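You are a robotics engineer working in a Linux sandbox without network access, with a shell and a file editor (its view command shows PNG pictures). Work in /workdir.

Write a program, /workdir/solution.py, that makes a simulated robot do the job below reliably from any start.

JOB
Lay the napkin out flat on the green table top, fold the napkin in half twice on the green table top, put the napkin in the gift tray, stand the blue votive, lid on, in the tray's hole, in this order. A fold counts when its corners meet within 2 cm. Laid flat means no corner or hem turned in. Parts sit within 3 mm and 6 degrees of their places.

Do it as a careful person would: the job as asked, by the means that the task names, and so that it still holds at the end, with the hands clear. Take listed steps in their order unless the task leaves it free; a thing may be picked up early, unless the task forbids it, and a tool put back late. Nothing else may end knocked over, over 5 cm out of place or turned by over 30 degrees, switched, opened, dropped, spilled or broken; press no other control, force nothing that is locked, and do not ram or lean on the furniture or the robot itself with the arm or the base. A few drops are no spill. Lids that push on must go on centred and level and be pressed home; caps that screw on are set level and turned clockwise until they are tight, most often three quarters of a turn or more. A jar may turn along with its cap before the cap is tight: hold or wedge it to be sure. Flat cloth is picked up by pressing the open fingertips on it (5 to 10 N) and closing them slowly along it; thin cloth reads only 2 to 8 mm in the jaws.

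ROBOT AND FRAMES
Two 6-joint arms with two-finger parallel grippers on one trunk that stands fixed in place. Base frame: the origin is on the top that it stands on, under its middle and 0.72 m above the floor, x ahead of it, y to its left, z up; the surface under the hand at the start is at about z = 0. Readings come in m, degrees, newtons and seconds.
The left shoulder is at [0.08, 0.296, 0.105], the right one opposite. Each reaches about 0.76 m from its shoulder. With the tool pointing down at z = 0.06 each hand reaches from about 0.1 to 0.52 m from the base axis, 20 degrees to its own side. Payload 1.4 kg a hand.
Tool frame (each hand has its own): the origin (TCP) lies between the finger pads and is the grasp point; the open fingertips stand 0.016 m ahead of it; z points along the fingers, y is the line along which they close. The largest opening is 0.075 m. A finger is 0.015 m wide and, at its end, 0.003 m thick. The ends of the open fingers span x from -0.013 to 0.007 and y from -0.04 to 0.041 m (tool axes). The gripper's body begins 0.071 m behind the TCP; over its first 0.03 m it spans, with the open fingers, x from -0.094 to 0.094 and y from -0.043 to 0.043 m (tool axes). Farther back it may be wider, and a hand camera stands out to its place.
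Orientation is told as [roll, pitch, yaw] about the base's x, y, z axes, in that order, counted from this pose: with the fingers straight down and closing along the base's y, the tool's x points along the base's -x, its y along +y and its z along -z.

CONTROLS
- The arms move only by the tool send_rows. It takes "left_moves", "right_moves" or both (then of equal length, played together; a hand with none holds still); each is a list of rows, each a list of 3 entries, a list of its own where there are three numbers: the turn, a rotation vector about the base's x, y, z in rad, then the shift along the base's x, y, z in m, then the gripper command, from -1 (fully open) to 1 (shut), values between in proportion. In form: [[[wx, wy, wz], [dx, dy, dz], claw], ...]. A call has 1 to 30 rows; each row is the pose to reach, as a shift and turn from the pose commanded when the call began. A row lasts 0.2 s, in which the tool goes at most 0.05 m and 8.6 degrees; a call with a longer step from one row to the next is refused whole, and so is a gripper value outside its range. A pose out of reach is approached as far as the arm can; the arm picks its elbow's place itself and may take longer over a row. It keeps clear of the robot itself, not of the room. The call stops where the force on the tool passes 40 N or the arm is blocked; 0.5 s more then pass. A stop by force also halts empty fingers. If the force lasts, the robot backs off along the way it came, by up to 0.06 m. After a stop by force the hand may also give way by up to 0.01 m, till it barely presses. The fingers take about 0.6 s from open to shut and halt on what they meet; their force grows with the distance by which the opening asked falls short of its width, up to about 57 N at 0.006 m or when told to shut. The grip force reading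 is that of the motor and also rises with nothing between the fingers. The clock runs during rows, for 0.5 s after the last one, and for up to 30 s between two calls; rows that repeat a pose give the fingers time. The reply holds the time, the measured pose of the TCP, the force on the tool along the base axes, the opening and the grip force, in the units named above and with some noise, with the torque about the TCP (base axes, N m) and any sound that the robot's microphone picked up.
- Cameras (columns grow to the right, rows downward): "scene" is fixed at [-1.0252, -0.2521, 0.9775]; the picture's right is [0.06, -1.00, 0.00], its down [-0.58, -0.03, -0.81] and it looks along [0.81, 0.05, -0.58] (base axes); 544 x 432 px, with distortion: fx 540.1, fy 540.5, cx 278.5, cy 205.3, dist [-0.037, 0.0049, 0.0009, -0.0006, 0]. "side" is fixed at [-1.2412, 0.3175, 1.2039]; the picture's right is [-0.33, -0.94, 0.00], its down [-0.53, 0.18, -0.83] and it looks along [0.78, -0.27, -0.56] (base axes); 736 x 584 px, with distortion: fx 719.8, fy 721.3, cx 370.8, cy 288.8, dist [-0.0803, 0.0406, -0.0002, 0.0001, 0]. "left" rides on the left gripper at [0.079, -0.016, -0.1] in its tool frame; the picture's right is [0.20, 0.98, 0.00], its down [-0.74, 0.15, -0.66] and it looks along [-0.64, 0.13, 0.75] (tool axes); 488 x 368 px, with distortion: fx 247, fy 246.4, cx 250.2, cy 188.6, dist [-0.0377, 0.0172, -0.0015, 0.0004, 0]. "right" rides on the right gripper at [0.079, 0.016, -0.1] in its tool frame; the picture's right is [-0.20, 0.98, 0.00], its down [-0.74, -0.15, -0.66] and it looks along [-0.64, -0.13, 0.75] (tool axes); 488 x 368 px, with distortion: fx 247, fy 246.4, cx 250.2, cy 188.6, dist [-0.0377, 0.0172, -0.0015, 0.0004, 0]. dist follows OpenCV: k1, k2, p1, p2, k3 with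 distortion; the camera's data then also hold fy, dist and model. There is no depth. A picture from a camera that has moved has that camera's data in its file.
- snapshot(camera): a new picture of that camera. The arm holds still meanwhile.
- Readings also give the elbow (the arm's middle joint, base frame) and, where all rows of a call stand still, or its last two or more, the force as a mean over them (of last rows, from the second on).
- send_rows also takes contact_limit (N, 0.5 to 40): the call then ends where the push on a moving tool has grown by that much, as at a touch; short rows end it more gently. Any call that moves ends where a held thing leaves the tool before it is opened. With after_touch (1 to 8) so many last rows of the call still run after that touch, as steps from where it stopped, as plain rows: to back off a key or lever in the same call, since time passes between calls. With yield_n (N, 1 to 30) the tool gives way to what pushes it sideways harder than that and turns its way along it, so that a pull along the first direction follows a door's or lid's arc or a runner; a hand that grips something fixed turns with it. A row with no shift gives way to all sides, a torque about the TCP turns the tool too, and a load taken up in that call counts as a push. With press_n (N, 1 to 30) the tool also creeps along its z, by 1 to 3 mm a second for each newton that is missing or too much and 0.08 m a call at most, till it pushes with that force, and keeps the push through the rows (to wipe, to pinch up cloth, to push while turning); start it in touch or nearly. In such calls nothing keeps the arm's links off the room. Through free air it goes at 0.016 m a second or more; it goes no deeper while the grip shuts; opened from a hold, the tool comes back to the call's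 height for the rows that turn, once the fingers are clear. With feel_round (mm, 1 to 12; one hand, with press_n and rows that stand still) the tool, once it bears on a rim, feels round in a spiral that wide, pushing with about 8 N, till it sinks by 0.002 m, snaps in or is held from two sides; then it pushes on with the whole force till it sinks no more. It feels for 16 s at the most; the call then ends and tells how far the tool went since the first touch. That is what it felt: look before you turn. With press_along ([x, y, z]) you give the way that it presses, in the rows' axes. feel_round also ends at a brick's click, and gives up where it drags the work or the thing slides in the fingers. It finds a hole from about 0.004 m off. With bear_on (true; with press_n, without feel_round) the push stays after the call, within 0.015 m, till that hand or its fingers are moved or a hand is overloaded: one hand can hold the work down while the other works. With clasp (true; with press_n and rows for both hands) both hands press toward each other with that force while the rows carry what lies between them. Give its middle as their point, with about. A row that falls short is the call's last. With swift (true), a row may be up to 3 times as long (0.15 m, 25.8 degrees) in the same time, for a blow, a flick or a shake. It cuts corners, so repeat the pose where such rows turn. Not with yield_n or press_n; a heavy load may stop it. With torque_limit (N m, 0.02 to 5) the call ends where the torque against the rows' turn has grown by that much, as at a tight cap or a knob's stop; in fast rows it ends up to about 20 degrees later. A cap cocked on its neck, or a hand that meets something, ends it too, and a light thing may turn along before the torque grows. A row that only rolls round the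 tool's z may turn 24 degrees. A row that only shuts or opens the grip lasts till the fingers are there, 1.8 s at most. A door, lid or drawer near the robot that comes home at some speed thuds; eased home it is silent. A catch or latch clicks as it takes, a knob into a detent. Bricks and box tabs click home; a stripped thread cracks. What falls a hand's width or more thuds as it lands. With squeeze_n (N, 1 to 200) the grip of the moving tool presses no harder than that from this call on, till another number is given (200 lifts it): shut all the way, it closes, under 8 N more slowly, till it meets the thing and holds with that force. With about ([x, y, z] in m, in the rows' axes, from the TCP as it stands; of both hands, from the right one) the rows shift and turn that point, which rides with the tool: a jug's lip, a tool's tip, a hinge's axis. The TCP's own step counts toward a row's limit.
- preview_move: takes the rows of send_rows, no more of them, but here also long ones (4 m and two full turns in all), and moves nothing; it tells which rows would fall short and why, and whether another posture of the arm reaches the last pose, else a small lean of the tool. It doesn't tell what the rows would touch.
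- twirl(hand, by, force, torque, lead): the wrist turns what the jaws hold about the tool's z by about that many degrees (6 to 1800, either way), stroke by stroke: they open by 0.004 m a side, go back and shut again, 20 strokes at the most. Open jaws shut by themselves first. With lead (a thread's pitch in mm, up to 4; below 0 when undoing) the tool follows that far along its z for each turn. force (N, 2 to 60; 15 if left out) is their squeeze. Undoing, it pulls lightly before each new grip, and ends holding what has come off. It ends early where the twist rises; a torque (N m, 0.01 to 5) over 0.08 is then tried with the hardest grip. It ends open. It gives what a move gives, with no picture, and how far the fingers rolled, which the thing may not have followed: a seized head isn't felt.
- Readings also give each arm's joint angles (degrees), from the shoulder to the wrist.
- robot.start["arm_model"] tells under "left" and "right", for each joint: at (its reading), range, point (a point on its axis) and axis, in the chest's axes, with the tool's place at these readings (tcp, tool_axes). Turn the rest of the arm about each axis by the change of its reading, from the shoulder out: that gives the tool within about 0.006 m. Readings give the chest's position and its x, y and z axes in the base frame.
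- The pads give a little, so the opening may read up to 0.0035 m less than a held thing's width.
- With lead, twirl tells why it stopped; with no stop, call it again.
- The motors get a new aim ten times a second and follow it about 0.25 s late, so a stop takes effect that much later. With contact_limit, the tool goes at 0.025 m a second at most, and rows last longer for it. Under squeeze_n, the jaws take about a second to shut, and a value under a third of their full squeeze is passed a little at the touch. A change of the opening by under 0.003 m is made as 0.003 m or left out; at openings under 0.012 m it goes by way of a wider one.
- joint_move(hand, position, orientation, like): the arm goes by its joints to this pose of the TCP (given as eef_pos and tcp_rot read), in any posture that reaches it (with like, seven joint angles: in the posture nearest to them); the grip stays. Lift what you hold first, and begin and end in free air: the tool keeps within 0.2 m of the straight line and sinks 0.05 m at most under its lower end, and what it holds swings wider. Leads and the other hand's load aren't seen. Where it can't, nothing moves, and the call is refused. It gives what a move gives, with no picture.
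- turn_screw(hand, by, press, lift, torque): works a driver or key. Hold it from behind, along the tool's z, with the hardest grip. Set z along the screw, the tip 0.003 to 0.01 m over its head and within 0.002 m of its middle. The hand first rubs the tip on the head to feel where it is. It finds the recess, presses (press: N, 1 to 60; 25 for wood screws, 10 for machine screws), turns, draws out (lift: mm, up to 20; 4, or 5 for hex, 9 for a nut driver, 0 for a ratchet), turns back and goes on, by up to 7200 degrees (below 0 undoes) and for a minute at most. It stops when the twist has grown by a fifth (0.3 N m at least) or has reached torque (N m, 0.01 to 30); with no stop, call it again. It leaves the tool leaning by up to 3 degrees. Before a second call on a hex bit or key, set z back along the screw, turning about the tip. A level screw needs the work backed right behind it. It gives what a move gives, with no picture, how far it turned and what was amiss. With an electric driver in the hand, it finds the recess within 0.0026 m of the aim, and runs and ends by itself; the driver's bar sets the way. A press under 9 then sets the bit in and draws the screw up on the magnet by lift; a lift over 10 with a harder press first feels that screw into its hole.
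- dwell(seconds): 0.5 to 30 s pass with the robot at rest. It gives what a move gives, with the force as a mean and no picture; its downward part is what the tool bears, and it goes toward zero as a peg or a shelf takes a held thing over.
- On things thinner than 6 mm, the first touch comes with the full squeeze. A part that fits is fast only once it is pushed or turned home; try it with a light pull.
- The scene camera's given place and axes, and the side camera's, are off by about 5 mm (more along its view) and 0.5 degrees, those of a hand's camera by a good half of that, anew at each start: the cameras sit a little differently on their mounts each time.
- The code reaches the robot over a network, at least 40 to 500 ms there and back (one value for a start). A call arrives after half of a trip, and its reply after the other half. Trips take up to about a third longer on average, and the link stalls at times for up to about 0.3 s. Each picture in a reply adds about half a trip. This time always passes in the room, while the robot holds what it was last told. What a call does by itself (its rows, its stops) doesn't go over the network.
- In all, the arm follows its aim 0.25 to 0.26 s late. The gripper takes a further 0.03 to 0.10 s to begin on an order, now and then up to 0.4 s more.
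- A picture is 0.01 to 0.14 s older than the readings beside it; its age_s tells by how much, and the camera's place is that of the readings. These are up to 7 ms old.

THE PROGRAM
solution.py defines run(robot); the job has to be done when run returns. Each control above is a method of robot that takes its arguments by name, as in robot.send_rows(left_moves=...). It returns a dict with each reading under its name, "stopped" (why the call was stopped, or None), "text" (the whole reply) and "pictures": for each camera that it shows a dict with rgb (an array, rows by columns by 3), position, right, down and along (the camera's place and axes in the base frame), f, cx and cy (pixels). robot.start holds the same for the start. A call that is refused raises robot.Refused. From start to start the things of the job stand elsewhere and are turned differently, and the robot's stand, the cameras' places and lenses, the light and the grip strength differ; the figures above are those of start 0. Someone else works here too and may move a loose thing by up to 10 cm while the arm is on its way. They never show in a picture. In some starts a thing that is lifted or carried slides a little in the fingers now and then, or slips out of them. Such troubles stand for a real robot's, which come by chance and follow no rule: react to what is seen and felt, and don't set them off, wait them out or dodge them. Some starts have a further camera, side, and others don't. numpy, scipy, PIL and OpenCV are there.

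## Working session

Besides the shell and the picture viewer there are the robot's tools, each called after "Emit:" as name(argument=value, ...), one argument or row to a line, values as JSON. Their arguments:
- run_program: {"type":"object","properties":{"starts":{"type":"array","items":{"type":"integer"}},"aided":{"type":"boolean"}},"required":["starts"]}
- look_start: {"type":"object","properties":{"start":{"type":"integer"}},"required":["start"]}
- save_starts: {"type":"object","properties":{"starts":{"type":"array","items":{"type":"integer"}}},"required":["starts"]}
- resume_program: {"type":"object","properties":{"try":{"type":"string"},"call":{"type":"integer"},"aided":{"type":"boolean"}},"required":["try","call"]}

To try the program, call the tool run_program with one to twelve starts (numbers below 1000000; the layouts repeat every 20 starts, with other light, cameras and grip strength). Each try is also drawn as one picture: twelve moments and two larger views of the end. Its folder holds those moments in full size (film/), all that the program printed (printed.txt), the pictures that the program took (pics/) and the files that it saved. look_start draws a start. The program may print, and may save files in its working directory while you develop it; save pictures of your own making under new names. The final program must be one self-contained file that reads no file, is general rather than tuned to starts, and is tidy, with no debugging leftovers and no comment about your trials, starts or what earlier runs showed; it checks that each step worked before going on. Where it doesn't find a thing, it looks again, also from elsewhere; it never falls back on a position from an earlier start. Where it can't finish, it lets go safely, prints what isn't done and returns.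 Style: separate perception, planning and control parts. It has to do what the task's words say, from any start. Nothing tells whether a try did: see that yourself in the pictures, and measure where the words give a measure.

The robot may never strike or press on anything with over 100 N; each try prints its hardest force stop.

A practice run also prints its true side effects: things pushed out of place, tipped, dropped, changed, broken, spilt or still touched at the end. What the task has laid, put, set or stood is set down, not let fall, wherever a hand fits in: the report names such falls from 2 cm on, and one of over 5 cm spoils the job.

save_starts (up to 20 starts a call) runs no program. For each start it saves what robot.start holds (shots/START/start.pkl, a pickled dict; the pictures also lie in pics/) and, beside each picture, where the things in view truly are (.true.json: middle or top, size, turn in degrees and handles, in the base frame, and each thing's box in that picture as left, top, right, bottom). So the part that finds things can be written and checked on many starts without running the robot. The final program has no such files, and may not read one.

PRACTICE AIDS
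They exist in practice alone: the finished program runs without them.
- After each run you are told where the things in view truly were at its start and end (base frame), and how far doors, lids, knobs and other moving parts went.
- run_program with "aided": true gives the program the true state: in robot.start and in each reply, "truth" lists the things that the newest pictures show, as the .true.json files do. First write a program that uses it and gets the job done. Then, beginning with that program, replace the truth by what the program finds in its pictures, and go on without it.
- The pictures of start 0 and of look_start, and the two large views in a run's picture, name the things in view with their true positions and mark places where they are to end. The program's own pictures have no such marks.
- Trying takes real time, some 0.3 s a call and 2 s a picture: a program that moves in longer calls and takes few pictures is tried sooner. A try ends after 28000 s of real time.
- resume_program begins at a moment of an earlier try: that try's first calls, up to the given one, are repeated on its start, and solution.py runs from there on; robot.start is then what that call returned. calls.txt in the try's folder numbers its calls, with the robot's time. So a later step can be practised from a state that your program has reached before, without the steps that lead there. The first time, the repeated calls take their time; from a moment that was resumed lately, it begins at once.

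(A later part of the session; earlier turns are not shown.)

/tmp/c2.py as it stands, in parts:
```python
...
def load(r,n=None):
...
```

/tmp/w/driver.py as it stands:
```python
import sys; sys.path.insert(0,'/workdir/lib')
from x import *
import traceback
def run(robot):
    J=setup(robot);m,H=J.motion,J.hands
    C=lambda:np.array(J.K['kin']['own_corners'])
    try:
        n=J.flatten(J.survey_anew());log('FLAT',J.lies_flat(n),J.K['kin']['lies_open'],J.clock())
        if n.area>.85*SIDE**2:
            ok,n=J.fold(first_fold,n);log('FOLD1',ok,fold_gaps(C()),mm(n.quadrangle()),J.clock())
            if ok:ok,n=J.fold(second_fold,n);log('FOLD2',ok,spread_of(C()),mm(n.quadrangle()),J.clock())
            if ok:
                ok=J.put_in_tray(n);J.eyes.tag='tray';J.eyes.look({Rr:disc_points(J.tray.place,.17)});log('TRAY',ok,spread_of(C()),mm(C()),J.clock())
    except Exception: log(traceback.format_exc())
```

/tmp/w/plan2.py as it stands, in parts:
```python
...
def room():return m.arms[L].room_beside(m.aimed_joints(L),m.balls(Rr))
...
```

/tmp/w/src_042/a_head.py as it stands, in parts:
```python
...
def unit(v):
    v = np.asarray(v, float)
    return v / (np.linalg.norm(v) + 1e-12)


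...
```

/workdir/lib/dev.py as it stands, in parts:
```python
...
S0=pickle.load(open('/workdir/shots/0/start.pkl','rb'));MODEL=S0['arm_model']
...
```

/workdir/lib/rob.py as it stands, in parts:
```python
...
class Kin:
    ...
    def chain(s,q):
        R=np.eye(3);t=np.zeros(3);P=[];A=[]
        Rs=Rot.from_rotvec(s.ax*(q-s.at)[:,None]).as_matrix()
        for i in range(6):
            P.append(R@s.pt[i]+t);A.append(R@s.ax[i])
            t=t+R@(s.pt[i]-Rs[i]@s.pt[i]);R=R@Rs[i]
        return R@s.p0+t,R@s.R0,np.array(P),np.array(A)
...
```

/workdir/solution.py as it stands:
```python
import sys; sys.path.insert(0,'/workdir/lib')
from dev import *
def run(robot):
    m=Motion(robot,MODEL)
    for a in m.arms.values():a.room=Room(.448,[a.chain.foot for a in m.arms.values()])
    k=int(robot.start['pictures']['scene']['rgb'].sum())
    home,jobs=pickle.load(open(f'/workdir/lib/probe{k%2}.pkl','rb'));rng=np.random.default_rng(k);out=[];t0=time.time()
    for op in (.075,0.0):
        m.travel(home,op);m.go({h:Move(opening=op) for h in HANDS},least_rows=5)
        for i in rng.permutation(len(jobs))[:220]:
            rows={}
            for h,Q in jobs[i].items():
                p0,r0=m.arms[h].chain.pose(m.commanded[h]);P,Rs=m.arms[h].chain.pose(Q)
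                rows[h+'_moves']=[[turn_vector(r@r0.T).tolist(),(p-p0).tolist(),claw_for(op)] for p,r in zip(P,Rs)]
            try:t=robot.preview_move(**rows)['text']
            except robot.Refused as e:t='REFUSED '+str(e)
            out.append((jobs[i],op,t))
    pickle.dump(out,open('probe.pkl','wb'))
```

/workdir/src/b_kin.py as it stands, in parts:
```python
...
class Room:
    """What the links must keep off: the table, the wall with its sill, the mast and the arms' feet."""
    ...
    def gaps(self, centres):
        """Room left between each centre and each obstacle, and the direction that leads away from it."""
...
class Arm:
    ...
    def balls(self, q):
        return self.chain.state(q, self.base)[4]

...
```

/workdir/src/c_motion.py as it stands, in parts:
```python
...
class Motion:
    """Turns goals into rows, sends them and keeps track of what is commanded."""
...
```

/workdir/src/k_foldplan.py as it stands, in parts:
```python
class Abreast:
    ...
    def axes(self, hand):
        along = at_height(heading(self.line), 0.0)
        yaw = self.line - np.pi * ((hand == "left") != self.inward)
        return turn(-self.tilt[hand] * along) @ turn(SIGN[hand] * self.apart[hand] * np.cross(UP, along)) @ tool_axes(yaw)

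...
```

Emit:
run_program(
  starts=[0,1,2,3,4],
)

```text
start 0: the program ran to its end; ended at 189 s after 444 calls; force stops 0; side effects: none; picture: runs/055_start0/film.png
truly, at the start (base frame, m): napkin middle [0.152, -0.068, 0.019], its own corners [[0.138, 0.032, 0.001], [0.22, -0.03, 0.001], [0.109, -0.098, 0.022], [0.199, -0.034, 0.025]], 21% lying open; gift tray top [0.21, -0.707, 0.005], turned 90.0 degrees; votive candle middle [0.038, -0.537, 0.027], turned 33.0 degrees; votive lid middle [0.008, -0.628, 0.015], turned 96.0 degrees; gift tray middle [0.21, -0.67, 0.014], turned -90.0 degrees; door lever middle [0.472, 0.561, 0.301], turned to -0.0 degrees (shut 0.0, open 40.0)
truly, at the end (base frame, m): napkin middle [0.152, -0.068, 0.019], its own corners [[0.138, 0.032, 0.001], [0.22, -0.03, 0.001], [0.109, -0.098, 0.022], [0.199, -0.034, 0.025]], 21% lying open; gift tray top [0.21, -0.707, 0.005], turned 90.0 degrees; votive candle middle [0.038, -0.537, 0.027], turned 33.0 degrees; votive lid middle [0.008, -0.628, 0.015], turned 96.0 degrees; gift tray middle [0.21, -0.67, 0.014], turned -90.0 degrees; door lever middle [0.472, 0.561, 0.301], turned to -0.0 degrees (shut 0.0, open 40.0)
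truly, parts that move: door lever turns from 0 (shut) to 40 (open) degrees: -0 at the start, -0 to -0 on the way, -0 at the end

start 1: the program ran to its end; ended at 100 s after 444 calls; force stops 0; side effects: none; picture: runs/055_start1/film.png
truly, at the start (base frame, m): napkin middle [0.144, -0.031, 0.021], its own corners [[0.123, 0.062, 0.001], [0.207, 0.008, 0.002], [0.047, -0.11, 0.001], [0.143, 0.007, 0.045]], 20% lying open; gift tray top [0.21, -0.707, 0.005], turned 90.0 degrees; votive candle middle [0.014, -0.458, 0.027], turned -133.0 degrees; votive lid middle [0.032, -0.668, 0.015], turned 144.0 degrees; gift tray middle [0.21, -0.67, 0.014], turned -90.0 degrees; door lever middle [0.472, 0.561, 0.301], turned to -0.0 degrees (shut 0.0, open 40.0)
truly, at the end (base frame, m): napkin middle [0.144, -0.031, 0.021], its own corners [[0.123, 0.062, 0.001], [0.207, 0.008, 0.002], [0.047, -0.11, 0.001], [0.143, 0.007, 0.045]], 20% lying open; gift tray top [0.21, -0.707, 0.005], turned 90.0 degrees; votive candle middle [0.014, -0.458, 0.027], turned -133.0 degrees; votive lid middle [0.032, -0.668, 0.015], turned 144.0 degrees; gift tray middle [0.21, -0.67, 0.014], turned -90.0 degrees; door lever middle [0.472, 0.561, 0.301], turned to -0.0 degrees (shut 0.0, open 40.0)
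truly, parts that move: door lever turns from 0 (shut) to 40 (open) degrees: -0 at the start, -0 to -0 on the way, -0 at the end

start 2: the program ran to its end; ended at 31 s after 444 calls; force stops 0; side effects: none; picture: runs/055_start2/film.png
truly, at the start (base frame, m): napkin middle [0.128, -0.011, 0.017], its own corners [[0.082, 0.069, 0.001], [0.177, 0.042, 0.006], [0.096, -0.086, 0.018], [0.124, 0.049, 0.047]], 21% lying open; green table top top [0.198, -0.32, 0.0], turned 90.0 degrees; gift tray top [0.21, -0.707, 0.005], turned 90.0 degrees; votive candle middle [0.02, -0.573, 0.027], turned -45.0 degrees; votive lid middle [0.023, -0.671, 0.015], turned -4.0 degrees; gift tray middle [0.21, -0.67, 0.014], turned -90.0 degrees; door lever middle [0.472, 0.561, 0.301], turned to -0.0 degrees (shut 0.0, open 40.0)
truly, at the end (base frame, m): napkin middle [0.128, -0.011, 0.017], its own corners [[0.082, 0.069, 0.001], [0.177, 0.042, 0.006], [0.096, -0.086, 0.018], [0.124, 0.049, 0.047]], 21% lying open; green table top top [0.198, -0.32, 0.0], turned 90.0 degrees; gift tray top [0.21, -0.707, 0.005], turned 90.0 degrees; votive candle middle [0.02, -0.573, 0.027], turned -45.0 degrees; votive lid middle [0.023, -0.671, 0.015], turned -4.0 degrees; gift tray middle [0.21, -0.67, 0.014], turned -90.0 degrees; door lever middle [0.472, 0.561, 0.301], turned to -0.0 degrees (shut 0.0, open 40.0)
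truly, parts that move: door lever turns from 0 (shut) to 40 (open) degrees: -0 at the start, -0 to -0 on the way, -0 at the end

start 3: the program ran to its end; ended at 92 s after 444 calls; force stops 0; side effects: none; picture: runs/055_start3/film.png
truly, at the start (base frame, m): napkin middle [0.196, -0.052, 0.017], its own corners [[0.194, 0.058, 0.001], [0.266, -0.012, 0.001], [0.155, -0.088, 0.021], [0.281, -0.066, 0.001]], 24% lying open; green table top top [0.198, -0.32, 0.0], turned 90.0 degrees; gift tray top [0.21, -0.707, 0.005], turned 90.0 degrees; votive candle middle [0.023, -0.599, 0.027], turned -101.0 degrees; votive lid middle [0.05, -0.79, 0.015], turned -76.0 degrees; gift tray middle [0.21, -0.67, 0.014], turned -90.0 degrees; door lever middle [0.472, 0.561, 0.301], turned to -0.0 degrees (shut 0.0, open 40.0)
truly, at the end (base frame, m): napkin middle [0.196, -0.052, 0.017], its own corners [[0.194, 0.058, 0.001], [0.266, -0.012, 0.001], [0.155, -0.088, 0.021], [0.281, -0.066, 0.001]], 24% lying open; green table top top [0.198, -0.32, 0.0], turned 90.0 degrees; gift tray top [0.21, -0.707, 0.005], turned 90.0 degrees; votive candle middle [0.023, -0.599, 0.027], turned -101.0 degrees; votive lid middle [0.05, -0.79, 0.015], turned -76.0 degrees; gift tray middle [0.21, -0.67, 0.014], turned -90.0 degrees; door lever middle [0.472, 0.561, 0.301], turned to -0.0 degrees (shut 0.0, open 40.0)
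truly, parts that move: door lever turns from 0 (shut) to 40 (open) degrees: -0 at the start, -0 to -0 on the way, -0 at the end

start 4: the program ran to its end; ended at 219 s after 444 calls; force stops 0; side effects: none; picture: runs/055_start4/film.png
truly, at the start (base frame, m): napkin middle [0.128, -0.039, 0.018], its own corners [[0.075, 0.053, 0.001], [0.171, 0.023, 0.004], [0.099, -0.104, 0.029], [0.119, 0.004, 0.044]], 22% lying open; green table top top [0.199, -0.32, 0.0], turned 90.0 degrees; gift tray top [0.21, -0.707, 0.005], turned 90.0 degrees; votive candle middle [0.012, -0.444, 0.027], turned 179.0 degrees; votive lid middle [0.015, -0.761, 0.015], turned 158.0 degrees; gift tray middle [0.21, -0.67, 0.014], turned -90.0 degrees; door lever middle [0.472, 0.561, 0.301], turned to -0.0 degrees (shut 0.0, open 40.0)
truly, at the end (base frame, m): napkin middle [0.128, -0.039, 0.018], its own corners [[0.075, 0.053, 0.001], [0.171, 0.023, 0.004], [0.099, -0.104, 0.029], [0.119, 0.004, 0.044]], 22% lying open; green table top top [0.199, -0.32, 0.0], turned 90.0 degrees; gift tray top [0.21, -0.707, 0.005], turned 90.0 degrees; votive candle middle [0.012, -0.444, 0.027], turned 179.0 degrees; votive lid middle [0.015, -0.761, 0.015], turned 158.0 degrees; gift tray middle [0.21, -0.67, 0.014], turned -90.0 degrees; door lever middle [0.472, 0.561, 0.301], turned to -0.0 degrees (shut 0.0, open 40.0)
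truly, parts that move: door lever turns from 0 (shut) to 40 (open) degrees: -0 at the start, -0 to -0 on the way, -0 at the end
```

```bash
cd /workdir; python - <<'EOF'
import pickle,glob
o=pickle.load(open(sorted(glob.glob('runs/055*/probe.pkl'))[0],'rb'))
for j,op,t in o[:7]:print(list(j),t[:600],'\n')
EOF
```

```text
['left'] every row is in reach 

['left', 'right'] right hand would fall short: row 29, 30 (row 29: the arm would meet the other arm; short by 0.005 m and 1.0 degrees; another posture of the arm reaches the last pose) 

['left', 'right'] every row is in reach 

['left', 'right'] every row is in reach 

['left', 'right'] every row is in reach 

['right'] right hand would fall short: row 27, 28, 29, 30 (row 27: the arm would meet the robot's body; short by 0.011 m and 3.0 degrees; no clear posture reaches the last pose from here; it does with the tool turned by [-10.0, 11.0, 2.0] degrees about the base axes) 

['left', 'right'] every row is in reach 
```

```bash
cd /workdir; cp /tmp/w/driver.py solution.py; cat > /tmp/w/col.py <<'EOF'
import sys,re,collections;sys.path.insert(0,'/workdir/lib')
from dev import *
class Rb: start=S0
m=Motion(Rb,MODEL);A=m.arms;room=Room(.448,[a.chain.foot for a in A.values()])
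for a in A.values():a.room=room
D=[x for f in sorted(glob.glob('/workdir/runs/055*/probe.pkl')) for x in pickle.load(open(f,'rb'))]
def first(t):
    g=re.findall(r'\(row (\d+): ([^;]*);',t)
    return min((int(a)-1,b) for a,b in g) if g else (30,'ok')
def post_gaps(a,q):
    ch=a.chain;b=a.balls(q);mv=ch.ball_link>=2
    g=room.gaps(b[...,mv,:])[0][...,2:]+.022-ch.ball_radius[mv,None]
    own=np.linalg.norm(b[...,mv,None,:]-b[...,None,ch.ball_link==1,:],axis=-1)-ch.ball_radius[mv,None]-ch.ball_radius[ch.ball_link==1]+(ch.ball_link[mv,None]!=5)
    return np.concatenate([g,own],-1)
if __name__=='__main__':
    print(collections.Counter((len(j),first(t)[1]) for j,op,t in D))
    ch=A['left'].chain
    for op0 in (.075,0):
        rec=[];rec2=[]
        for j,op,t in D:
            i,why=first(t)
            if op!=op0:continue
            if len(j)==2 and why in('ok','the arm would meet the other arm'):
                k=min(i,29);a,b=A['left'].balls(j['left'][k]),A['right'].balls(j['right'][k]);g=cdist(a,b)-ch.ball_radius[:,None]-ch.ball_radius
                rec.append((i<30,g.min(),tuple(sorted(np.unravel_index(g.argmin(),g.shape)))))
            if len(j)==1 and (why=='ok' or 'body' in why or 'itself' in why):
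                (h,Q),=j.items();g=post_gaps(A[h],Q[min(i,29)]);u=np.unravel_index(g.argmin(),g.shape);rec2.append((i<30,g.min(),(u[0]+4,u[1])))
        for R_ in(rec,rec2):
            print('opening',op0,len(R_),'hit',np.mean([r[0] for r in R_]).round(2),np.percentile([r[1] for r in R_ if r[0]],[10,50,75,90,97,100]))
            C=collections.defaultdict(list)
            for r in R_:C[tuple(map(int,r[2]))].append(r)
            for k,v in sorted(C.items(),key=lambda kv:-len(kv[1]))[:18]:
                h=[r[1] for r in v if r[0]];print('   ',k,len(v),len(h),(1000*np.percentile(h,[50,90,100])).round() if h else '')
EOF
python /tmp/w/col.py
```

```text
Counter({(2, 'ok'): 1264, (1, 'ok'): 377, (1, "the arm would meet the robot's body"): 290, (2, 'the arm would meet the other arm'): 201, (1, 'joint 6 at its end (1 is at the shoulder)'): 40, (1, 'joint 4 at its end (1 is at the shoulder)'): 21, (2, 'joint 6 at its end (1 is at the shoulder)'): 5, (1, 'the arm would meet the other arm'): 2})
opening 0.075 731 hit 0.16 [-0.005  0.001  0.005  0.01   0.015  0.02 ]
    (7, 7) 100 2 [-2. -1. -1.]
    (7, 13) 63 14 [-2.  9.  9.]
    (7, 11) 54 8 [-5. 10. 10.]
    (7, 16) 54 10 [-0.  1.  3.]
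    (7, 14) 50 11 [-4.  5.  9.]
    (6, 7) 44 21 [ 2. 15. 15.]
    (13, 16) 20 1 [15. 15. 15.]
    (7, 15) 20 4 [1. 3. 4.]
    (6, 13) 16 7 [11. 14. 14.]
    (7, 12) 16 3 [2. 5. 5.]
    (14, 16) 15 0 
    (7, 9) 15 5 [7. 8. 8.]
    (13, 14) 14 0 
    (10, 16) 13 2 [4. 4. 4.]
    (6, 14) 10 4 [5. 7. 8.]
    (11, 12) 9 0 
    (11, 14) 9 0 
    (9, 12) 9 0 
opening 0.075 340 hit 0.59 [-0.004  0.005  0.008  0.014  0.019  0.032]
    (16, 0) 61 28 [ 6.  9. 12.]
    (13, 0) 36 36 [ 8. 19. 30.]
    (16, 5) 36 7 [-4.  4. 16.]
    (16, 4) 33 7 [-4.  4. 10.]
    (7, 0) 25 7 [-2. 25. 25.]
    (14, 0) 22 22 [ 8. 13. 14.]
    (16, 3) 16 11 [3. 6. 7.]
    (12, 3) 15 7 [2. 3. 3.]
    (16, 2) 12 3 [3. 6. 7.]
    (11, 3) 12 6 [-1.  7.  8.]
    (11, 0) 10 10 [2. 9. 9.]
    (10, 2) 8 7 [-4. 14. 32.]
    (9, 2) 8 7 [2. 5. 5.]
    (12, 0) 7 6 [ 9. 11. 12.]
    (9, 3) 6 5 [-4.  7.  9.]
    (10, 3) 5 5 [-4. -1.  0.]
    (6, 0) 5 5 [10. 11. 11.]
    (11, 2) 4 2 [2. 3. 3.]
opening 0 734 hit 0.11 [-0.005 -0.002  0.003  0.01   0.014  0.028]
    (7, 7) 99 3 [-2. -1. -1.]
    (7, 11) 62 9 [-3.  1. 16.]
    (7, 14) 61 11 [-2.  5. 15.]
    (7, 16) 53 11 [-4.  1.  3.]
    (7, 13) 47 1 [-2. -2. -2.]
    (6, 7) 29 10 [1. 4. 5.]
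    (7, 12) 25 2 [-2. -2. -2.]
    (7, 9) 22 0 
    (7, 15) 20 5 [ 2.  8. 10.]
    (13, 16) 17 1 [-6. -6. -6.]
    (11, 13) 16 0 
    (11, 16) 14 0 
    (13, 15) 13 0 
    (14, 16) 12 0 
    (5, 7) 12 7 [ 3. 12. 12.]
    (6, 14) 12 2 [-0.  0.  0.]
    (10, 16) 11 0 
    (11, 14) 11 0 
opening 0 327 hit 0.28 [-0.005 -0.001  0.006  0.014  0.03   0.034]
    (16, 0) 57 27 [ 1. 10. 12.]
    (16, 4) 49 18 [-4. 13. 13.]
    (16, 5) 32 4 [-4. -4. -4.]
    (13, 0) 26 11 [14. 31. 34.]
    (7, 0) 26 5 [-4. 21. 25.]
    (10, 2) 14 3 [-4. 19. 25.]
    (9, 2) 13 0 
    (14, 0) 12 6 [-3.  8. 12.]
    (16, 2) 12 4 [4. 7. 7.]
    (12, 0) 10 0 
    (12, 3) 10 1 [-4. -4. -4.]
    (16, 3) 9 2 [-1.  2.  3.]
    (11, 2) 9 0 
    (11, 0) 8 1 [-2. -2. -2.]
    (11, 3) 6 2 [-2.  0.  1.]
    (9, 3) 6 0 
    (14, 3) 6 0 
    (10, 3) 4 0 
```

```bash
cd /workdir; cat > /tmp/w/fit.py <<'EOF'
import sys;sys.path.insert(0,'/tmp/w')
from col import *
for h in HANDS:
    ch=A[h].chain;print(h,np.degrees(ch.rest));print((ch.points-ch.tcp)@ch.tool);print(ch.axes@ch.tool);print((ch.ball_centre[4:9]-ch.tcp)@ch.tool)
for j,op,t in D:
    i,why=first(t)
    if len(j)==1 and 'body' in why:
        (h,Q),=j.items();g=post_gaps(A[h],Q[i]);u=np.unravel_index(g.argmin(),g.shape)
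        if g.min()>.016:print(h,op,mm(g.min()) if 0 else round(g.min(),3),u[0]+4,u[1],A[h].balls(Q[i])[u[0]+4],np.degrees(Q[i]).round(),A[h].tip(Q[i])[0])
EOF
python /tmp/w/fit.py
```

```text
left [11.41  3.85 98.9  77.34 89.72 11.26]
[[ 0.24   0.058  0.069]
 [ 0.22   0.053  0.028]
 [ 0.203  0.049 -0.235]
 [-0.044 -0.    -0.24 ]
 [-0.083 -0.008 -0.166]
 [-0.044 -0.    -0.131]]
[[-0.003  0.005  1.   ]
 [-0.195  0.981 -0.005]
 [-0.195  0.981 -0.005]
 [-0.195  0.981 -0.005]
 [-0.981 -0.195 -0.   ]
 [-0.    -0.    -1.   ]]
[[ 0.117  0.032 -0.237]
 [ 0.03   0.014 -0.239]
 [-0.044 -0.    -0.24 ]
 [-0.102 -0.012 -0.166]
 [-0.044 -0.    -0.131]]
right [-36.07   0.58 102.82  76.62  90.02 -35.91]
[[ 0.179  0.161  0.066]
 [ 0.162  0.149  0.025]
 [ 0.16   0.148 -0.239]
 [-0.044  0.    -0.24 ]
 [-0.076 -0.023 -0.166]
 [-0.044  0.    -0.131]]
[[ 0.    -0.    -1.   ]
 [-0.587  0.81  -0.   ]
 [-0.587  0.81  -0.   ]
 [-0.587  0.81  -0.   ]
 [ 0.81   0.587  0.   ]
 [-0.    -0.     1.   ]]
[[ 0.089  0.096 -0.239]
 [ 0.017  0.044 -0.24 ]
 [-0.044  0.    -0.24 ]
 [-0.092 -0.035 -0.166]
 [-0.044  0.    -0.131]]
left 0.075 0.03 13 0 [ 0.051 -0.01   0.132] [  82.   -5.  127.   48.   82. -100.] [0.116 0.015 0.034]
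right 0.075 0.019 13 0 [ 0.044 -0.037  0.086] [ 92.  18. 109.  64. 109. -73.] [ 0.15  -0.022  0.031]
right 0.075 0.019 13 0 [ 0.044 -0.037  0.086] [ 92.  18. 109.  64. 109. -73.] [ 0.15  -0.022  0.031]
right 0.075 0.025 7 0 [ 0.026 -0.059  0.215] [ 98. -15. 133.  72.  87. -38.] [ 0.059 -0.18   0.051]
left 0.0 0.027 13 0 [ 0.024 -0.033  0.185] [ 93.  -1. 109.  65.  97. -89.] [ 0.108 -0.002  0.105]
right 0.075 0.017 13 0 [0.046 0.025 0.09 ] [ 88.   9. 117.  36. 102. -63.] [0.148 0.048 0.031]
left 0.0 0.03 13 0 [ 0.051 -0.01   0.132] [  82.   -5.  127.   48.   82. -100.] [0.116 0.015 0.034]
left 0.0 0.031 13 0 [0.052 0.011 0.131] [ 84.   2. 116.  72.  87. -96.] [0.119 0.07  0.051]
left 0.0 0.024 15 0 [0.073 0.002 0.137] [ 90.   6. 117.  51. 100. -88.] [ 0.133 -0.005  0.035]
left 0.075 0.02 15 0 [0.068 0.03  0.123] [ 91.  -4. 132.  36. 100. -79.] [0.128 0.01  0.022]
left 0.075 0.016 16 5 [0.131 0.213 0.175] [ 66.  12. 125.  75.  85. -16.] [0.103 0.194 0.03 ]
left 0.075 0.032 10 2 [0.109 0.197 0.081] [ 83.   1. 130.  74. 103. -30.] [0.135 0.201 0.045]
left 0.0 0.034 13 0 [ 0.052 -0.007  0.142] [ 81.   4. 114.  69.  79. -99.] [0.107 0.045 0.049]
right 0.075 0.017 13 0 [0.046 0.025 0.09 ] [ 88.   9. 117.  36. 102. -63.] [0.148 0.048 0.031]
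left 0.0 0.03 13 0 [ 0.051 -0.01   0.132] [  82.   -5.  127.   48.   82. -100.] [0.116 0.015 0.034]
left 0.075 0.027 13 0 [ 0.024 -0.033  0.185] [ 93.  -1. 109.  65.  97. -89.] [ 0.108 -0.002  0.105]
right 0.075 0.025 7 0 [ 0.026 -0.059  0.215] [ 98. -15. 133.  72.  87. -38.] [ 0.059 -0.18   0.051]
right 0.075 0.019 13 0 [ 0.044 -0.037  0.086] [ 92.  18. 109.  64. 109. -73.] [ 0.15  -0.022  0.031]
left 0.0 0.025 10 2 [0.073 0.194 0.097] [ 72.  -9. 131.  76.  78. -38.] [0.082 0.192 0.053]
right 0.0 0.025 7 0 [ 0.026 -0.059  0.215] [ 98. -15. 133.  72.  87. -38.] [ 0.059 -0.18   0.051]
```

View /workdir/start0/pics/000_side.png

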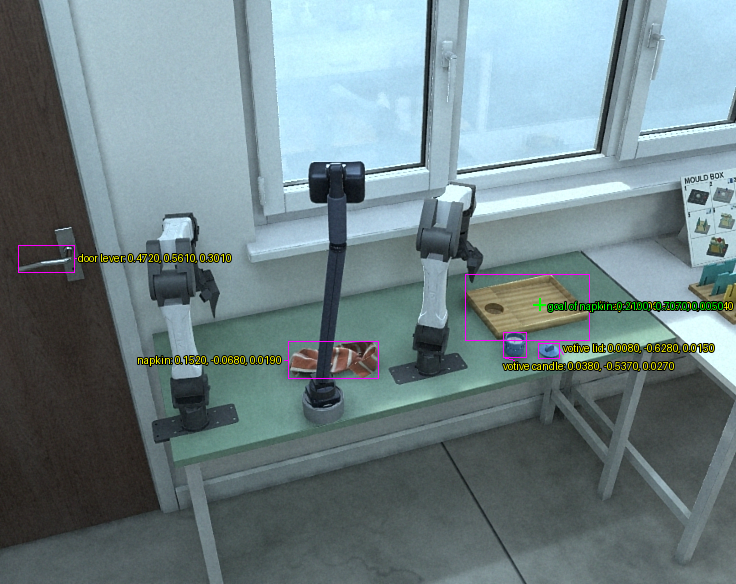

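```bash
cd /workdir; cat > /tmp/w/fit.py <<'EOF'
import sys;sys.path.insert(0,'/tmp/w')
from col import *
from scipy.optimize import minimize
# link frames: origin at the link's joint; hand = tool frame
def local(h):
    ch=A[h].chain;sh,el,wr,mo,ro=ch.points[1:];out={}
    side=unit(ch.axes[1]*np.sign(ch.axes[1]@ch.tool[:,1]))
    for k,(o,e) in {1:(sh,el),2:(el,wr)}.items():
        x=unit(e-o);out[k]=(o,np.c_[x,side,np.cross(x,side)])
    x=unit(ch.axes[4]*(ch.axes[4]@(mo-ro)));out[3]=(mo,np.c_[x,side,np.cross(x,side)]);out[4]=(ro,np.c_[x,side,np.cross(x,side)]);out[5]=(ch.tcp,ch.tool)
    return out
LF={h:local(h) for h in HANDS};ch=A['left'].chain
link=list(ch.ball_link);C0=[(c-LF['left'][k][0])@LF['left'][k][1] for c,k in zip(ch.ball_centre,link)];R0=list(ch.ball_radius)
for k,c,r in [(3,[-.035,0,0],.03),(5,[-.044,0,-.06],.025)][:int(sys.argv[1])]:link.append(k);C0.append(np.array(c,float));R0.append(r)
link=np.array(link);C0=np.array(C0);R0=np.array(R0);n=len(link)
MIR={'left':np.ones((n,3)),'right':np.ones((n,3))};MIR['right'][[16,17],1]=-1
def frames(h,Q):
    T,S=A[h].chain.frames(Q);Rr=np.stack([T[:,k]@LF[h][k][1] for k in link],1);O=np.stack([T[:,k]@LF[h][k][0]+S[:,k] for k in link],1);return Rr*MIR[h][:,None,:],O
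two=[];one={h:[] for h in HANDS};seen=set()
for j,op,t in D:
    i,why=first(t);key=(op,float(next(iter(j.values()))[-1].sum()))
    if key in seen:continue
    seen.add(key)
    for k,hit in ([(29,0)] if why=='ok' else [(i,1),(i-1,0)]):
        if hit==0 and op==0:continue
        if len(j)==2 and why in('ok','the arm would meet the other arm'):two.append((j['left'][k],j['right'][k],hit))
        if len(j)==1 and (why=='ok' or 'body' in why):(h,Q),=j.items();one[h].append((Q[k],hit))
FL,FR=frames('left',np.array([x[0] for x in two])),frames('right',np.array([x[1] for x in two]));y2=np.array([x[2] for x in two])
F1=[frames(h,np.array([x[0] for x in one[h]])) for h in HANDS];F1=[np.concatenate([f[i] for f in F1]) for i in(0,1)];y1=np.array([x[1] for h in HANDS for x in one[h]])
P0=np.array([0.,.03,-.17,.03,.05,.06,.11,.0]) # mast root x, r, top x, mast foot h, mast foot r, foot r, foot h, own
def gaps(x):
    C=C0+x[:3*n].reshape(n,3);Rd=R0+x[3*n:4*n];p=P0+x[4*n:]
    B=lambda F:(F[0]@C[:,:,None])[...,0]+F[1]
    a,b=B(FL),B(FR);g2=np.linalg.norm(a[:,3:,None]-b[:,None,3:],axis=-1)-Rd[3:,None]-Rd[3:]
    c=B(F1);mv=link>=2;cm=c[:,mv]
    roots=np.array([[p[0],0,.03],[0,0,0],[.06,.3,0],[.06,-.3,0]]);roots[2:,:2]=[a_.chain.foot for a_ in A.values()];tops=roots+[[p[2]-p[0],0,.53],[0,0,p[3]],[0,0,p[6]],[0,0,p[6]]]
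    sp=tops-roots;o=cm[...,None,:]-roots;o=o-sp*np.clip((o*sp).sum(-1)/(sp*sp).sum(-1),0,1)[...,None]
    g=np.linalg.norm(o,axis=-1)-p[[1,4,5,5]]-Rd[mv,None]
    own=np.linalg.norm(c[:,link==5,None]-c[:,None,link==1],axis=-1)-Rd[link==5,None]-Rd[link==1]-p[7]
    return g2.reshape(len(g2),-1),np.c_[g.reshape(len(g),-1),own.reshape(len(g),-1)]
P0[3]=.008
def soft(g,s=.0015):m_=g.min(1);return m_-s*np.log(np.exp(-(g-m_[:,None])/s).sum(1))
def res(x):
    g2,g1=gaps(x);g=np.r_[soft(g2),soft(g1)];y=np.r_[y2,y1];sp=lambda v:.002*np.logaddexp(0,v/.002)
    return np.r_[np.where(y==1,2.5*sp(g+.001),sp(-g+.001)),.45*x]
from scipy.optimize import least_squares
x=least_squares(res,np.zeros(4*n+8),max_nfev=25,x_scale=.01).x
for xx in(0*x,x):
    for g,y in zip(gaps(xx),(y2,y1)):g=g.min(1);print('hit',(1000*np.percentile(g[y==1],[10,50,90,98,100])).round(),'free',(1000*np.percentile(g[y==0],[1,10,50,90])).round())
for k,c,c0,r,r0 in zip(link,C0+x[:3*n].reshape(n,3),C0,R0+x[3*n:4*n],R0):print(k,(1000*c).round(),round(1000*r),'   was',(1000*c0).round(),round(1000*r0))
print(P0+x[4*n:])
EOF
time python /tmp/w/fit.py 0 & time python /tmp/w/fit.py 2 > /tmp/w/fit2.txt; wait; cat /tmp/w/fit2.txt
```

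```text
hit [-5.  0. 10. 15. 28.] free [-7. -6. -5.  2.]
hit [-5.  2. 14. 30. 34.] free [-6. -5. -0. 14.]
hit [-9. -2.  4.  9. 22.] free [-16.  -7.   0.   8.]
hit [-16.  -6.   2.   9.  16.] free [-17. -12.  -3.   3.]
1 [72. 10.  7.] 46    was [53.  0.  0.] 40
1 [117.   3.   1.] 37    was [119.   0.  -0.] 40
1 [185.   0.   0.] 40    was [185.   0.   0.] 40
1 [254.   0.   4.] 54    was [264.   0.  -0.] 55
2 [74.  4. 33.] 53    was [88. -0. -0.] 45
2 [180.   2.   8.] 37    was [177.  -0.  -0.] 45
2 [241.  -0.   3.] 53    was [252.  -0.  -0.] 42
3 [26.  3.  6.] 41    was [20.  0. -0.] 46
4 [-7. -1.  5.] 36    was [0. 0. 0.] 40
5 [ 2. 45. -6.] 1    was [  2.  24. -22.] 22
5 [  5. -34. -21.] 17    was [  2. -24. -22.] 22
5 [-17.  37. -60.] 29    was [-20.  50. -55.] 25
5 [-26. -40. -51.] 26    was [-20. -50. -55.] 25
5 [-79.  40. -60.] 20    was [-75.  45. -68.] 20
5 [-78. -39. -66.] 16    was [-75. -45. -68.] 20
5 [-62.  -6. -91.] 32    was [-44.   0. -95.] 48
5 [  78.   -1. -106.] 27    was [  83.    0. -106.] 28
5 [  25.   -1. -122.] 15    was [  35.    0. -112.] 18
[ 0.028  0.03  -0.193  0.01   0.068  0.072  0.1    0.004]
hit [-5.  0.  9. 15. 28.] free [-8. -6. -5.  2.]
hit [-5.  2. 14. 30. 34.] free [-6. -5. -0. 14.]
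hit [-10.  -2.   3.   9.  22.] free [-16.  -7.   0.   8.]
hit [-16.  -6.   2.   9.  16.] free [-17. -12.  -3.   3.]
1 [71. 10.  7.] 46    was [53.  0.  0.] 40
1 [117.   3.   1.] 37    was [119.   0.  -0.] 40
1 [185.   0.   0.] 40    was [185.   0.   0.] 40
1 [254.   0.   4.] 54    was [264.   0.  -0.] 55
2 [74.  4. 33.] 53    was [88. -0. -0.] 45
2 [180.   3.   9.] 36    was [177.  -0.  -0.] 45
2 [242.  -0.   2.] 52    was [252.  -0.  -0.] 42
3 [26.  3.  6.] 41    was [20.  0. -0.] 46
4 [-12.  -0.   5.] 34    was [0. 0. 0.] 40
5 [ 2. 44. -6.] 1    was [  2.  24. -22.] 22
5 [  5. -33. -21.] 17    was [  2. -24. -22.] 22
5 [-17.  37. -60.] 28    was [-20.  50. -55.] 25
5 [-26. -40. -51.] 26    was [-20. -50. -55.] 25
5 [-80.  40. -60.] 20    was [-75.  45. -68.] 20
5 [-78. -39. -67.] 17    was [-75. -45. -68.] 20
5 [-62.  -7. -92.] 32    was [-44.   0. -95.] 48
5 [  78.   -1. -106.] 27    was [  83.    0. -106.] 28
5 [  25.   -1. -122.] 15    was [  35.    0. -112.] 18
3 [-42.   3.  14.] 29    was [-35.   0.   0.] 30
5 [-41.   0. -67.] 18    was [-44.   0. -60.] 25
[ 0.028  0.03  -0.193  0.01   0.068  0.072  0.099  0.004]
real	0m23.171s
user	0m19.981s
sys	0m3.313s

real	0m26.152s
user	0m41.995s
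sys	0m7.328s
```

```bash
cd /workdir; cat > /tmp/w/dup.py <<'EOF'
import sys;sys.path.insert(0,'/tmp/w')
from col import *
C=collections.defaultdict(list)
for j,op,t in D:C[(op,float(next(iter(j.values()))[-1].sum()))].append(first(t))
print([(k[0],[x[0] for x in v]) for k,v in C.items() if len(v)>1 and any('meet' in x[1] for x in v)])
C=collections.defaultdict(list)
for j,op,t in D:C[float(next(iter(j.values()))[-1].sum())].append((op,first(t)))
print([sorted((o,x[0]) for o,x in v) for k,v in C.items() if len({o for o,x in v})>1 and any('meet' in x[1] for o,x in v)][:40])
EOF
python /tmp/w/dup.py; cat src/k_foldplan.py; cat /tmp/w/plan.py /tmp/w/plan2.py; grep -n "balls\|clearance\|room\." src/*.py | grep -v "^src/b_kin" | cut -c1-170
```

```text
[(0.075, [25, 26, 25]), (0.075, [29, 29]), (0.075, [27, 27, 27]), (0.075, [23, 23]), (0.075, [25, 25, 25]), (0.075, [23, 23, 23]), (0.075, [29, 29]), (0.075, [24, 24]), (0.075, [28, 28]), (0.075, [29, 29]), (0.075, [26, 26]), (0.075, [29, 29, 29]), (0.075, [29, 29]), (0.075, [23, 23, 23]), (0.075, [29, 29, 29]), (0.075, [29, 29]), (0.075, [27, 27]), (0.075, [29, 29]), (0.075, [26, 26, 26]), (0.075, [25, 25, 25, 25]), (0.075, [29, 29, 29]), (0.075, [27, 27]), (0.075, [29, 29]), (0.075, [26, 26, 26]), (0.075, [28, 28]), (0.075, [23, 23, 23]), (0.075, [25, 25]), (0.075, [20, 20]), (0.075, [23, 23]), (0.0, [30, 27]), (0.0, [29, 29]), (0.0, [29, 29]), (0.0, [23, 23]), (0.0, [29, 30]), (0.0, [29, 29]), (0.0, [28, 28]), (0.0, [29, 29, 29]), (0.0, [29, 29, 29, 29]), (0.0, [28, 28, 28]), (0.0, [27, 27]), (0.0, [28, 28]), (0.0, [21, 30]), (0.0, [27, 27]), (0.0, [27, 27]), (0.0, [29, 28]), (0.0, [29, 29]), (0.075, [29, 29, 29]), (0.075, [23, 23]), (0.075, [27, 27]), (0.075, [30, 25]), (0.075, [27, 27]), (0.075, [30, 30, 25]), (0.075, [29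, 29]), (0.075, [22, 22]), (0.075, [27, 27]), (0.075, [25, 25, 25]), (0.075, [26, 26]), (0.075, [25, 25, 25]), (0.075, [28, 28]), (0.075, [26, 26]), (0.0, [26, 20]), (0.0, [27, 30]), (0.0, [28, 28, 28]), (0.0, [18, 18]), (0.0, [27, 27]), (0.0, [29, 29]), (0.0, [28, 28]), (0.0, [27, 27]), (0.0, [26, 26, 25]), (0.0, [30, 27]), (0.075, [27, 27]), (0.075, [25, 25]), (0.075, [29, 29]), (0.075, [25, 25]), (0.075, [24, 24]), (0.0, [24, 24, 24]), (0.075, [28, 28]), (0.075, [28, 30]), (0.075, [29, 29]), (0.075, [29, 29]), (0.075, [26, 26]), (0.075, [25, 25]), (0.075, [29, 29]), (0.075, [24, 24]), (0.075, [25, 25]), (0.0, [29, 29, 30, 30]), (0.0, [29, 29]), (0.075, [24, 24]), (0.0, [29, 29]), (0.0, [26, 26])]
[[(0.0, 30), (0.075, 28)], [(0.0, 30), (0.0, 30), (0.0, 30), (0.0, 30), (0.075, 25), (0.075, 25), (0.075, 26)], [(0.0, 28), (0.075, 27), (0.075, 27), (0.075, 27)], [(0.0, 28), (0.075, 28)], [(0.0, 28), (0.075, 30)], [(0.0, 23), (0.0, 23), (0.075, 23), (0.075, 23)], [(0.0, 29), (0.0, 29), (0.075, 29)], [(0.0, 25), (0.075, 25), (0.075, 25), (0.075, 25)], [(0.0, 30), (0.075, 29)], [(0.0, 30), (0.0, 30), (0.075, 24)], [(0.0, 27), (0.075, 26)], [(0.0, 18), (0.0, 18), (0.075, 18)], [(0.0, 30), (0.0, 30), (0.0, 30), (0.075, 29), (0.075, 29)], [(0.0, 22), (0.075, 24), (0.075, 24)], [(0.0, 30), (0.075, 29), (0.075, 29)], [(0.0, 30), (0.075, 28)], [(0.0, 30), (0.0, 30), (0.075, 26), (0.075, 26)], [(0.0, 30), (0.0, 30), (0.075, 29), (0.075, 29), (0.075, 29)], [(0.0, 29), (0.0, 29), (0.075, 29), (0.075, 29)], [(0.0, 29), (0.075, 29)], [(0.0, 29), (0.0, 29), (0.0, 30), (0.0, 30), (0.075, 29), (0.075, 29), (0.075, 29)], [(0.0, 30), (0.075, 29)], [(0.0, 29), (0.075, 29), (0.075, 29)], [(0.0, 29), (0.0, 29), (0.075, 29)], [(0.0, 26), (0.0, 26), (0.075, 26), (0.075, 26), (0.075, 26)], [(0.0,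 20), (0.075, 20)], [(0.0, 25), (0.075, 25), (0.075, 25), (0.075, 25), (0.075, 25)], [(0.0, 30), (0.0, 30), (0.075, 29), (0.075, 29), (0.075, 29)], [(0.0, 30), (0.075, 29), (0.075, 29)], [(0.0, 30), (0.0, 30), (0.075, 26), (0.075, 26), (0.075, 26)], [(0.0, 27), (0.075, 27)], [(0.0, 28), (0.075, 30)], [(0.0, 30), (0.075, 25), (0.075, 25)], [(0.0, 30), (0.0, 30), (0.075, 27)], [(0.0, 20), (0.075, 20), (0.075, 20)], [(0.0, 27), (0.0, 27), (0.075, 23), (0.075, 23)], [(0.0, 27), (0.0, 30), (0.075, 27)], [(0.0, 29), (0.075, 24), (0.075, 24)], [(0.0, 29), (0.075, 29), (0.075, 29)], [(0.0, 29), (0.0, 29), (0.075, 24)]]
class Abreast:
    """Both hands on a line through `centre`, the left one ahead in the direction `line`, each closing across it.
    They lean `apart` (left, right), and `tilt` (left, right) makes the fingers point to the right of the line.
    With their cameras turned `inward`, hands that differ in tilt can be close together without leaning apart."""

    def __init__(self, centre, line, z, apart=0.0, tilt=0.0, inward=False):
        self.centre, self.line, self.z, self.inward = np.array(centre), line, z, inward
        self.apart, self.tilt = (dict(zip(HANDS, np.radians(np.broadcast_to(x, 2)))) for x in (apart, tilt))

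    def axes(self, hand):
        along = at_height(heading(self.line), 0.0)
        yaw = self.line - np.pi * ((hand == "left") != self.inward)
        return turn(-self.tilt[hand] * along) @ turn(SIGN[hand] * self.apart[hand] * np.cross(UP, along)) @ tool_axes(yaw)

    def move(self, hand, gap):
        return Move(at_height(self.centre + SIGN[hand] * gap / 2 * heading(self.line), self.z), self.axes(hand))


class Fold:
    """A fold made from the middle: both hands pinch the cloth on the line of the fold and lift it till its two halves
    hang side by side (`lift`), then draw it down onto the table (`lay`). The half on the trailing side ends on top."""

    def __init__(self, places, openings, apart, inward=False):
        self.centre, self.line = (places["left"] + places["right"]) / 2, bearing(places["left"] - places["right"])
        self.inward = inward
        stand = Abreast(self.centre, self.line, 0.0, apart, 0.0, inward)
        self.pinches = {h: Pinch(places[h], stand.axes(h), opening) for h, opening in zip(HANDS, openings)}
        self.lift, self.lay, self.trail = [], [], 0.0

    def landing(self, end, trail, heights, apart, tilts):
        """The stages from where the cloth hangs free to where the fold lies at `end`."""
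        self.trail = trail
        return [Abreast(end + run * heading(trail), trail + np.pi / 2, z, lean, tilt, self.inward)
                for run, z, lean, tilt in zip((0.17, 0.137, 0.022, 0.0), heights, apart, tilts)]


def first_fold(corners):
    """For the flat napkin with these corners. The strip is laid with its open side away from the robot."""
    places = {}
    for hand, near, far in (("right", *corners[:2]), ("left", *corners[:1:-1])):
        hidden = SIDE - np.linalg.norm(near - far)       # in ripples, most of them in the near half
        places[hand] = far + unit(near - far) * (SIDE / 2 - 0.003 - 0.25 * hidden)
    across = unit(places["left"] - places["right"])
    fold = Fold({h: places[h] - SIGN[h] * 0.018 * across for h in HANDS}, (0.036, 0.036), 14)
    top, *fold.lay = fold.landing(np.array([0.135, 0.0]), 0.0, (0.16, 0.125, 0.025, 0.012), (14, 14, 5, 0), (30, 26, 3, -2))
    fold.lift = [Abreast(fold.centre, fold.line, 0.1, 14), Abreast([0.26, 0.0], (fold.line + top.line) / 2, 0.165, 14, 17), top]
    return fold


def second_fold(corners):
    """For the strip with these corners. The right hand takes its open side, and the fold is laid toward the right."""
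    near, far = corners[::3].mean(0), corners[1:3].mean(0)
    across = unit(near - far)
    along = -left_of(across)
    places = {"right": far + 0.025 * across + 0.001 * along, "left": near - 0.016 * across + 0.001 * along}
    fold = Fold(places, (0.044, 0.054), (0, -4), inward=True)
    top, *fold.lay = fold.landing(np.array([0.187, -0.11]), np.radians(86), (0.17, 0.125, 0.027, 0.014), [0] * 4,
                                  ((-8, 32), (-5, 35), (0, 40), (0, 42)))
    fold.lift = [Abreast(fold.centre, fold.line, 0.09, (0, -2), (-3, 37), True), top]
    return fold


class Delivery:
    """The folded napkin's way into the tray. One hand draws it by the side that faces the tray, low enough for the
    rest to trail: first by pressing on it (`slide`), till the wrist can keep its turn all the way, then in a pinch."""

    OPENING, INSET, OFF_MIDDLE = 0.06, 0.014, 0.012

    def __init__(self, arm, corners, tray):
        self.arm = arm
        middles = (corners + np.roll(corners, -1, 0)) / 2
        side = int(np.argmax(middles @ (tray.place[:2] - corners.mean(0))))
        along = unit(corners[(side + 1) % 4] - corners[side])
        ahead, away = -left_of(along), along * np.sign(along[0])
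        self.yaw, self.start = bearing(ahead), middles[side] - self.INSET * ahead
        gather = away * self.OPENING / 2
        self.pinch = Pinch(self.start + self.OFF_MIDDLE * away - gather, tool_axes(self.yaw), self.OPENING, gather)
        self.slide = None
        if abs(wrap(self.yaw - arm.facing(self.pinch.place))) > np.radians(112):
            way = self._way(tray)
            self.slide = Pinch(self.start, tool_axes(self.yaw + np.pi), self.OPENING)
            self.slide_end = Move(at_height(arm.chain.foot + [0.19, 0.0] - 0.025 * way, 0.0), tool_axes(bearing(-way)))

    def _way(self, tray):
        """The direction in which the napkin goes into the tray."""
        return tray.axes[:2, 0] * np.sign(tray.axes[:2, 0] @ heading(self.yaw))

    def _move(self, xy, z, way):
        outreach = np.linalg.norm(xy - self.arm.chain.foot)
        return Move(at_height(xy, z), tool_axes(bearing(way), way * 2.4 * max(outreach - 0.4, 0.0)))

    def _end(self, tray):
        way = self._way(tray)
        return tray.at(BED_MIDDLE)[:2] + 0.071 * way + self.OFF_MIDDLE * left_of(way) * np.sign(left_of(way)[0]), way

    def approach(self, tray):
        """Along the table to just before the tray."""
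        end, way = self._end(tray)
        first = self.pinch.place + self.pinch.gather + 0.025 * heading(self.yaw)
        return [self._move(first, 0.03, heading(self.yaw)), self._move(end - 0.36 * way + [0.02, 0.0], 0.05, way)]

    def entry(self, tray):
        """Over the rim and down into the compartment."""
        end, way = self._end(tray)
        return [self._move(end - run * way, z, way) for run, z in ((0.278, 0.08), (0.118, 0.08), (0.038, 0.045), (0.0, 0.016))]
"""plans on saved surveys, played on the kinematic fake"""
import sys;sys.path.insert(0,'/workdir/lib')
import os;os.chdir('/tmp/w')
from x import *
from fake import *
from cview import FE
def fresh(n=0):
    F=Fake(n);J=setup(F);verbose(J.motion);J.eyes.calibration.fit=lambda:None;J.eyes.calibration.KEPT=999;J.eyes.room.table_back=.448
    for a in J.motion.arms.values():a.offset*=0;a.base*=0
    J.hands.look_again=lambda *a:True
    return J
def maps(run):
    S=load_shots(run);tags=[]
    for s in S:
        if s['tag'] not in tags and s['tag'][:1]=='s' and s['tag'][1:].isdigit():tags.append(s['tag'])
    for t in tags:
        M=ClothMap([.2,0],.4,FE.open_table)
        for s in S:
            if s['tag']==t:M.add(view_of(s))
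        yield t,M
if __name__=='__main__':
    open('log.txt','w')
    for run in sys.argv[1:]:
        for t,M in maps(run):
            J=fresh();t0=time.time();sp=best_spread(M,J.motion.arms,[]);log('==',run,t,'area %.2f'%(M.area/SIDE**2),'plan %.1fs'%(time.time()-t0))
            if sp:J.hands.spread(sp,M)
            else:log('none')
    print(''.join(l for l in open('log.txt') if 'OK' not in l))
import sys;sys.path.insert(0,'/tmp/w')
from plan import *
open('log.txt','w')
J=fresh();m,H=J.motion,J.hands
def rect(c,a,l,w):return np.array([np.array(c)+sx*w/2*heading(a)+sy*l/2*heading(a+np.pi/2) for sx,sy in((-1,-1),(1,-1),(1,1),(-1,1))])
def room():return m.arms[L].room_beside(m.aimed_joints(L),m.balls(Rr))
def th(r,st,**k):
    log('   at',*[f"{h[0]} {mm(m.aim(h)[0])} dev {np.degrees(np.linalg.norm(turn_vector(st[-1][h].axes@m.aim(h)[1].T))):.0f}" for h in HANDS],'room %.3f'%room())
wrapm(H,'through',th)
wrapm(H,'pinch',lambda r,ps,*a:log('   dev',[np.degrees(turn_vector(p.axes.T@m.aim(h)[1])).round(1) for h,p in ps.items()],'room %.3f'%room()))
for da,dx in ((0,0),(.06,.008),(-.06,-.008)):
    H.fold(first_fold(rect([.22,0],da,.32,.315)),True)
    J.eyes.look({h:disc_points([.22,SIGN[h]*.08],.1) for h in HANDS})
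    H.fold(second_fold(rect([.206+dx,0],R(-3)+da/2,.322,.16)),True)
    J.eyes.look({h:disc_points([.22,SIGN[h]*.08],.1) for h in HANDS})
print(open('log.txt').read())
src/c_motion.py:45:    def balls(self, hand):
src/c_motion.py:46:        return self.arms[hand].balls(self.aimed_joints(hand))
src/c_motion.py:71:                    neighbour = self.arms[OTHER[hand]].balls(latest[OTHER[hand]])
src/c_motion.py:162:                room = self.arms[first].room_beside(q, self.arms[second].balls(others))
src/c_motion.py:163:                if room.min() > min(room[0], room[-1], berth) - 0.003:
src/c_motion.py:172:            neighbour = self.arms[OTHER[hand]].balls(latest[OTHER[hand]])
src/d_camera.py:43:    def cover_balls(self, centres, radii):
src/e_viewplan.py:9:    `neighbour` holds the other arm's balls, which may also block the sight;
src/e_viewplan.py:33:        tight = np.maximum.reduce([0.015 - arm.clearance(q, neighbour), lowest - low,
src/h_eyes.py:29:                self.room.table_back = self.calibration.extent[1]
src/h_eyes.py:32:            view.cover_balls(arm.balls(motion.joints(hand))[seen], arm.chain.ball_radius[seen])
src/h_eyes.py:43:            neighbour = motion.arms[OTHER[hand]].balls(postures[OTHER[hand]])
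src/j_grip.py:54:        clearance = arm.clearance(q, None)
src/j_grip.py:56:        costs += 0.3 * (q[:, 5] / np.radians(100)) ** 4 + 40 * np.maximum(0.01 - clearance, 0)
src/j_grip.py:57:        order = [i for i in np.argsort(costs) if reached[i] and clearance[i] > 0.001]
src/j_grip.py:66:        radii, a, b = arms["left"].chain.ball_radius, arms["left"].balls(left.q), arms["right"].balls(right.q)
src/k_partplan.py:6:    room = np.minimum(arm.clearance(q, neighbour), arm.clearance(above, neighbour))
src/m_hands.py:44:            neighbour = arm.balls(postures[hand])
src/n_parts.py:59:        above = arm.follow(tip + UP * max(rise, 0.075), axes, q, motion.balls(OTHER[hand]))[0]
src/n_parts.py:94:            above = arm.follow(over.point, end_axes, q, motion.balls(OTHER[hand]))[0]
```

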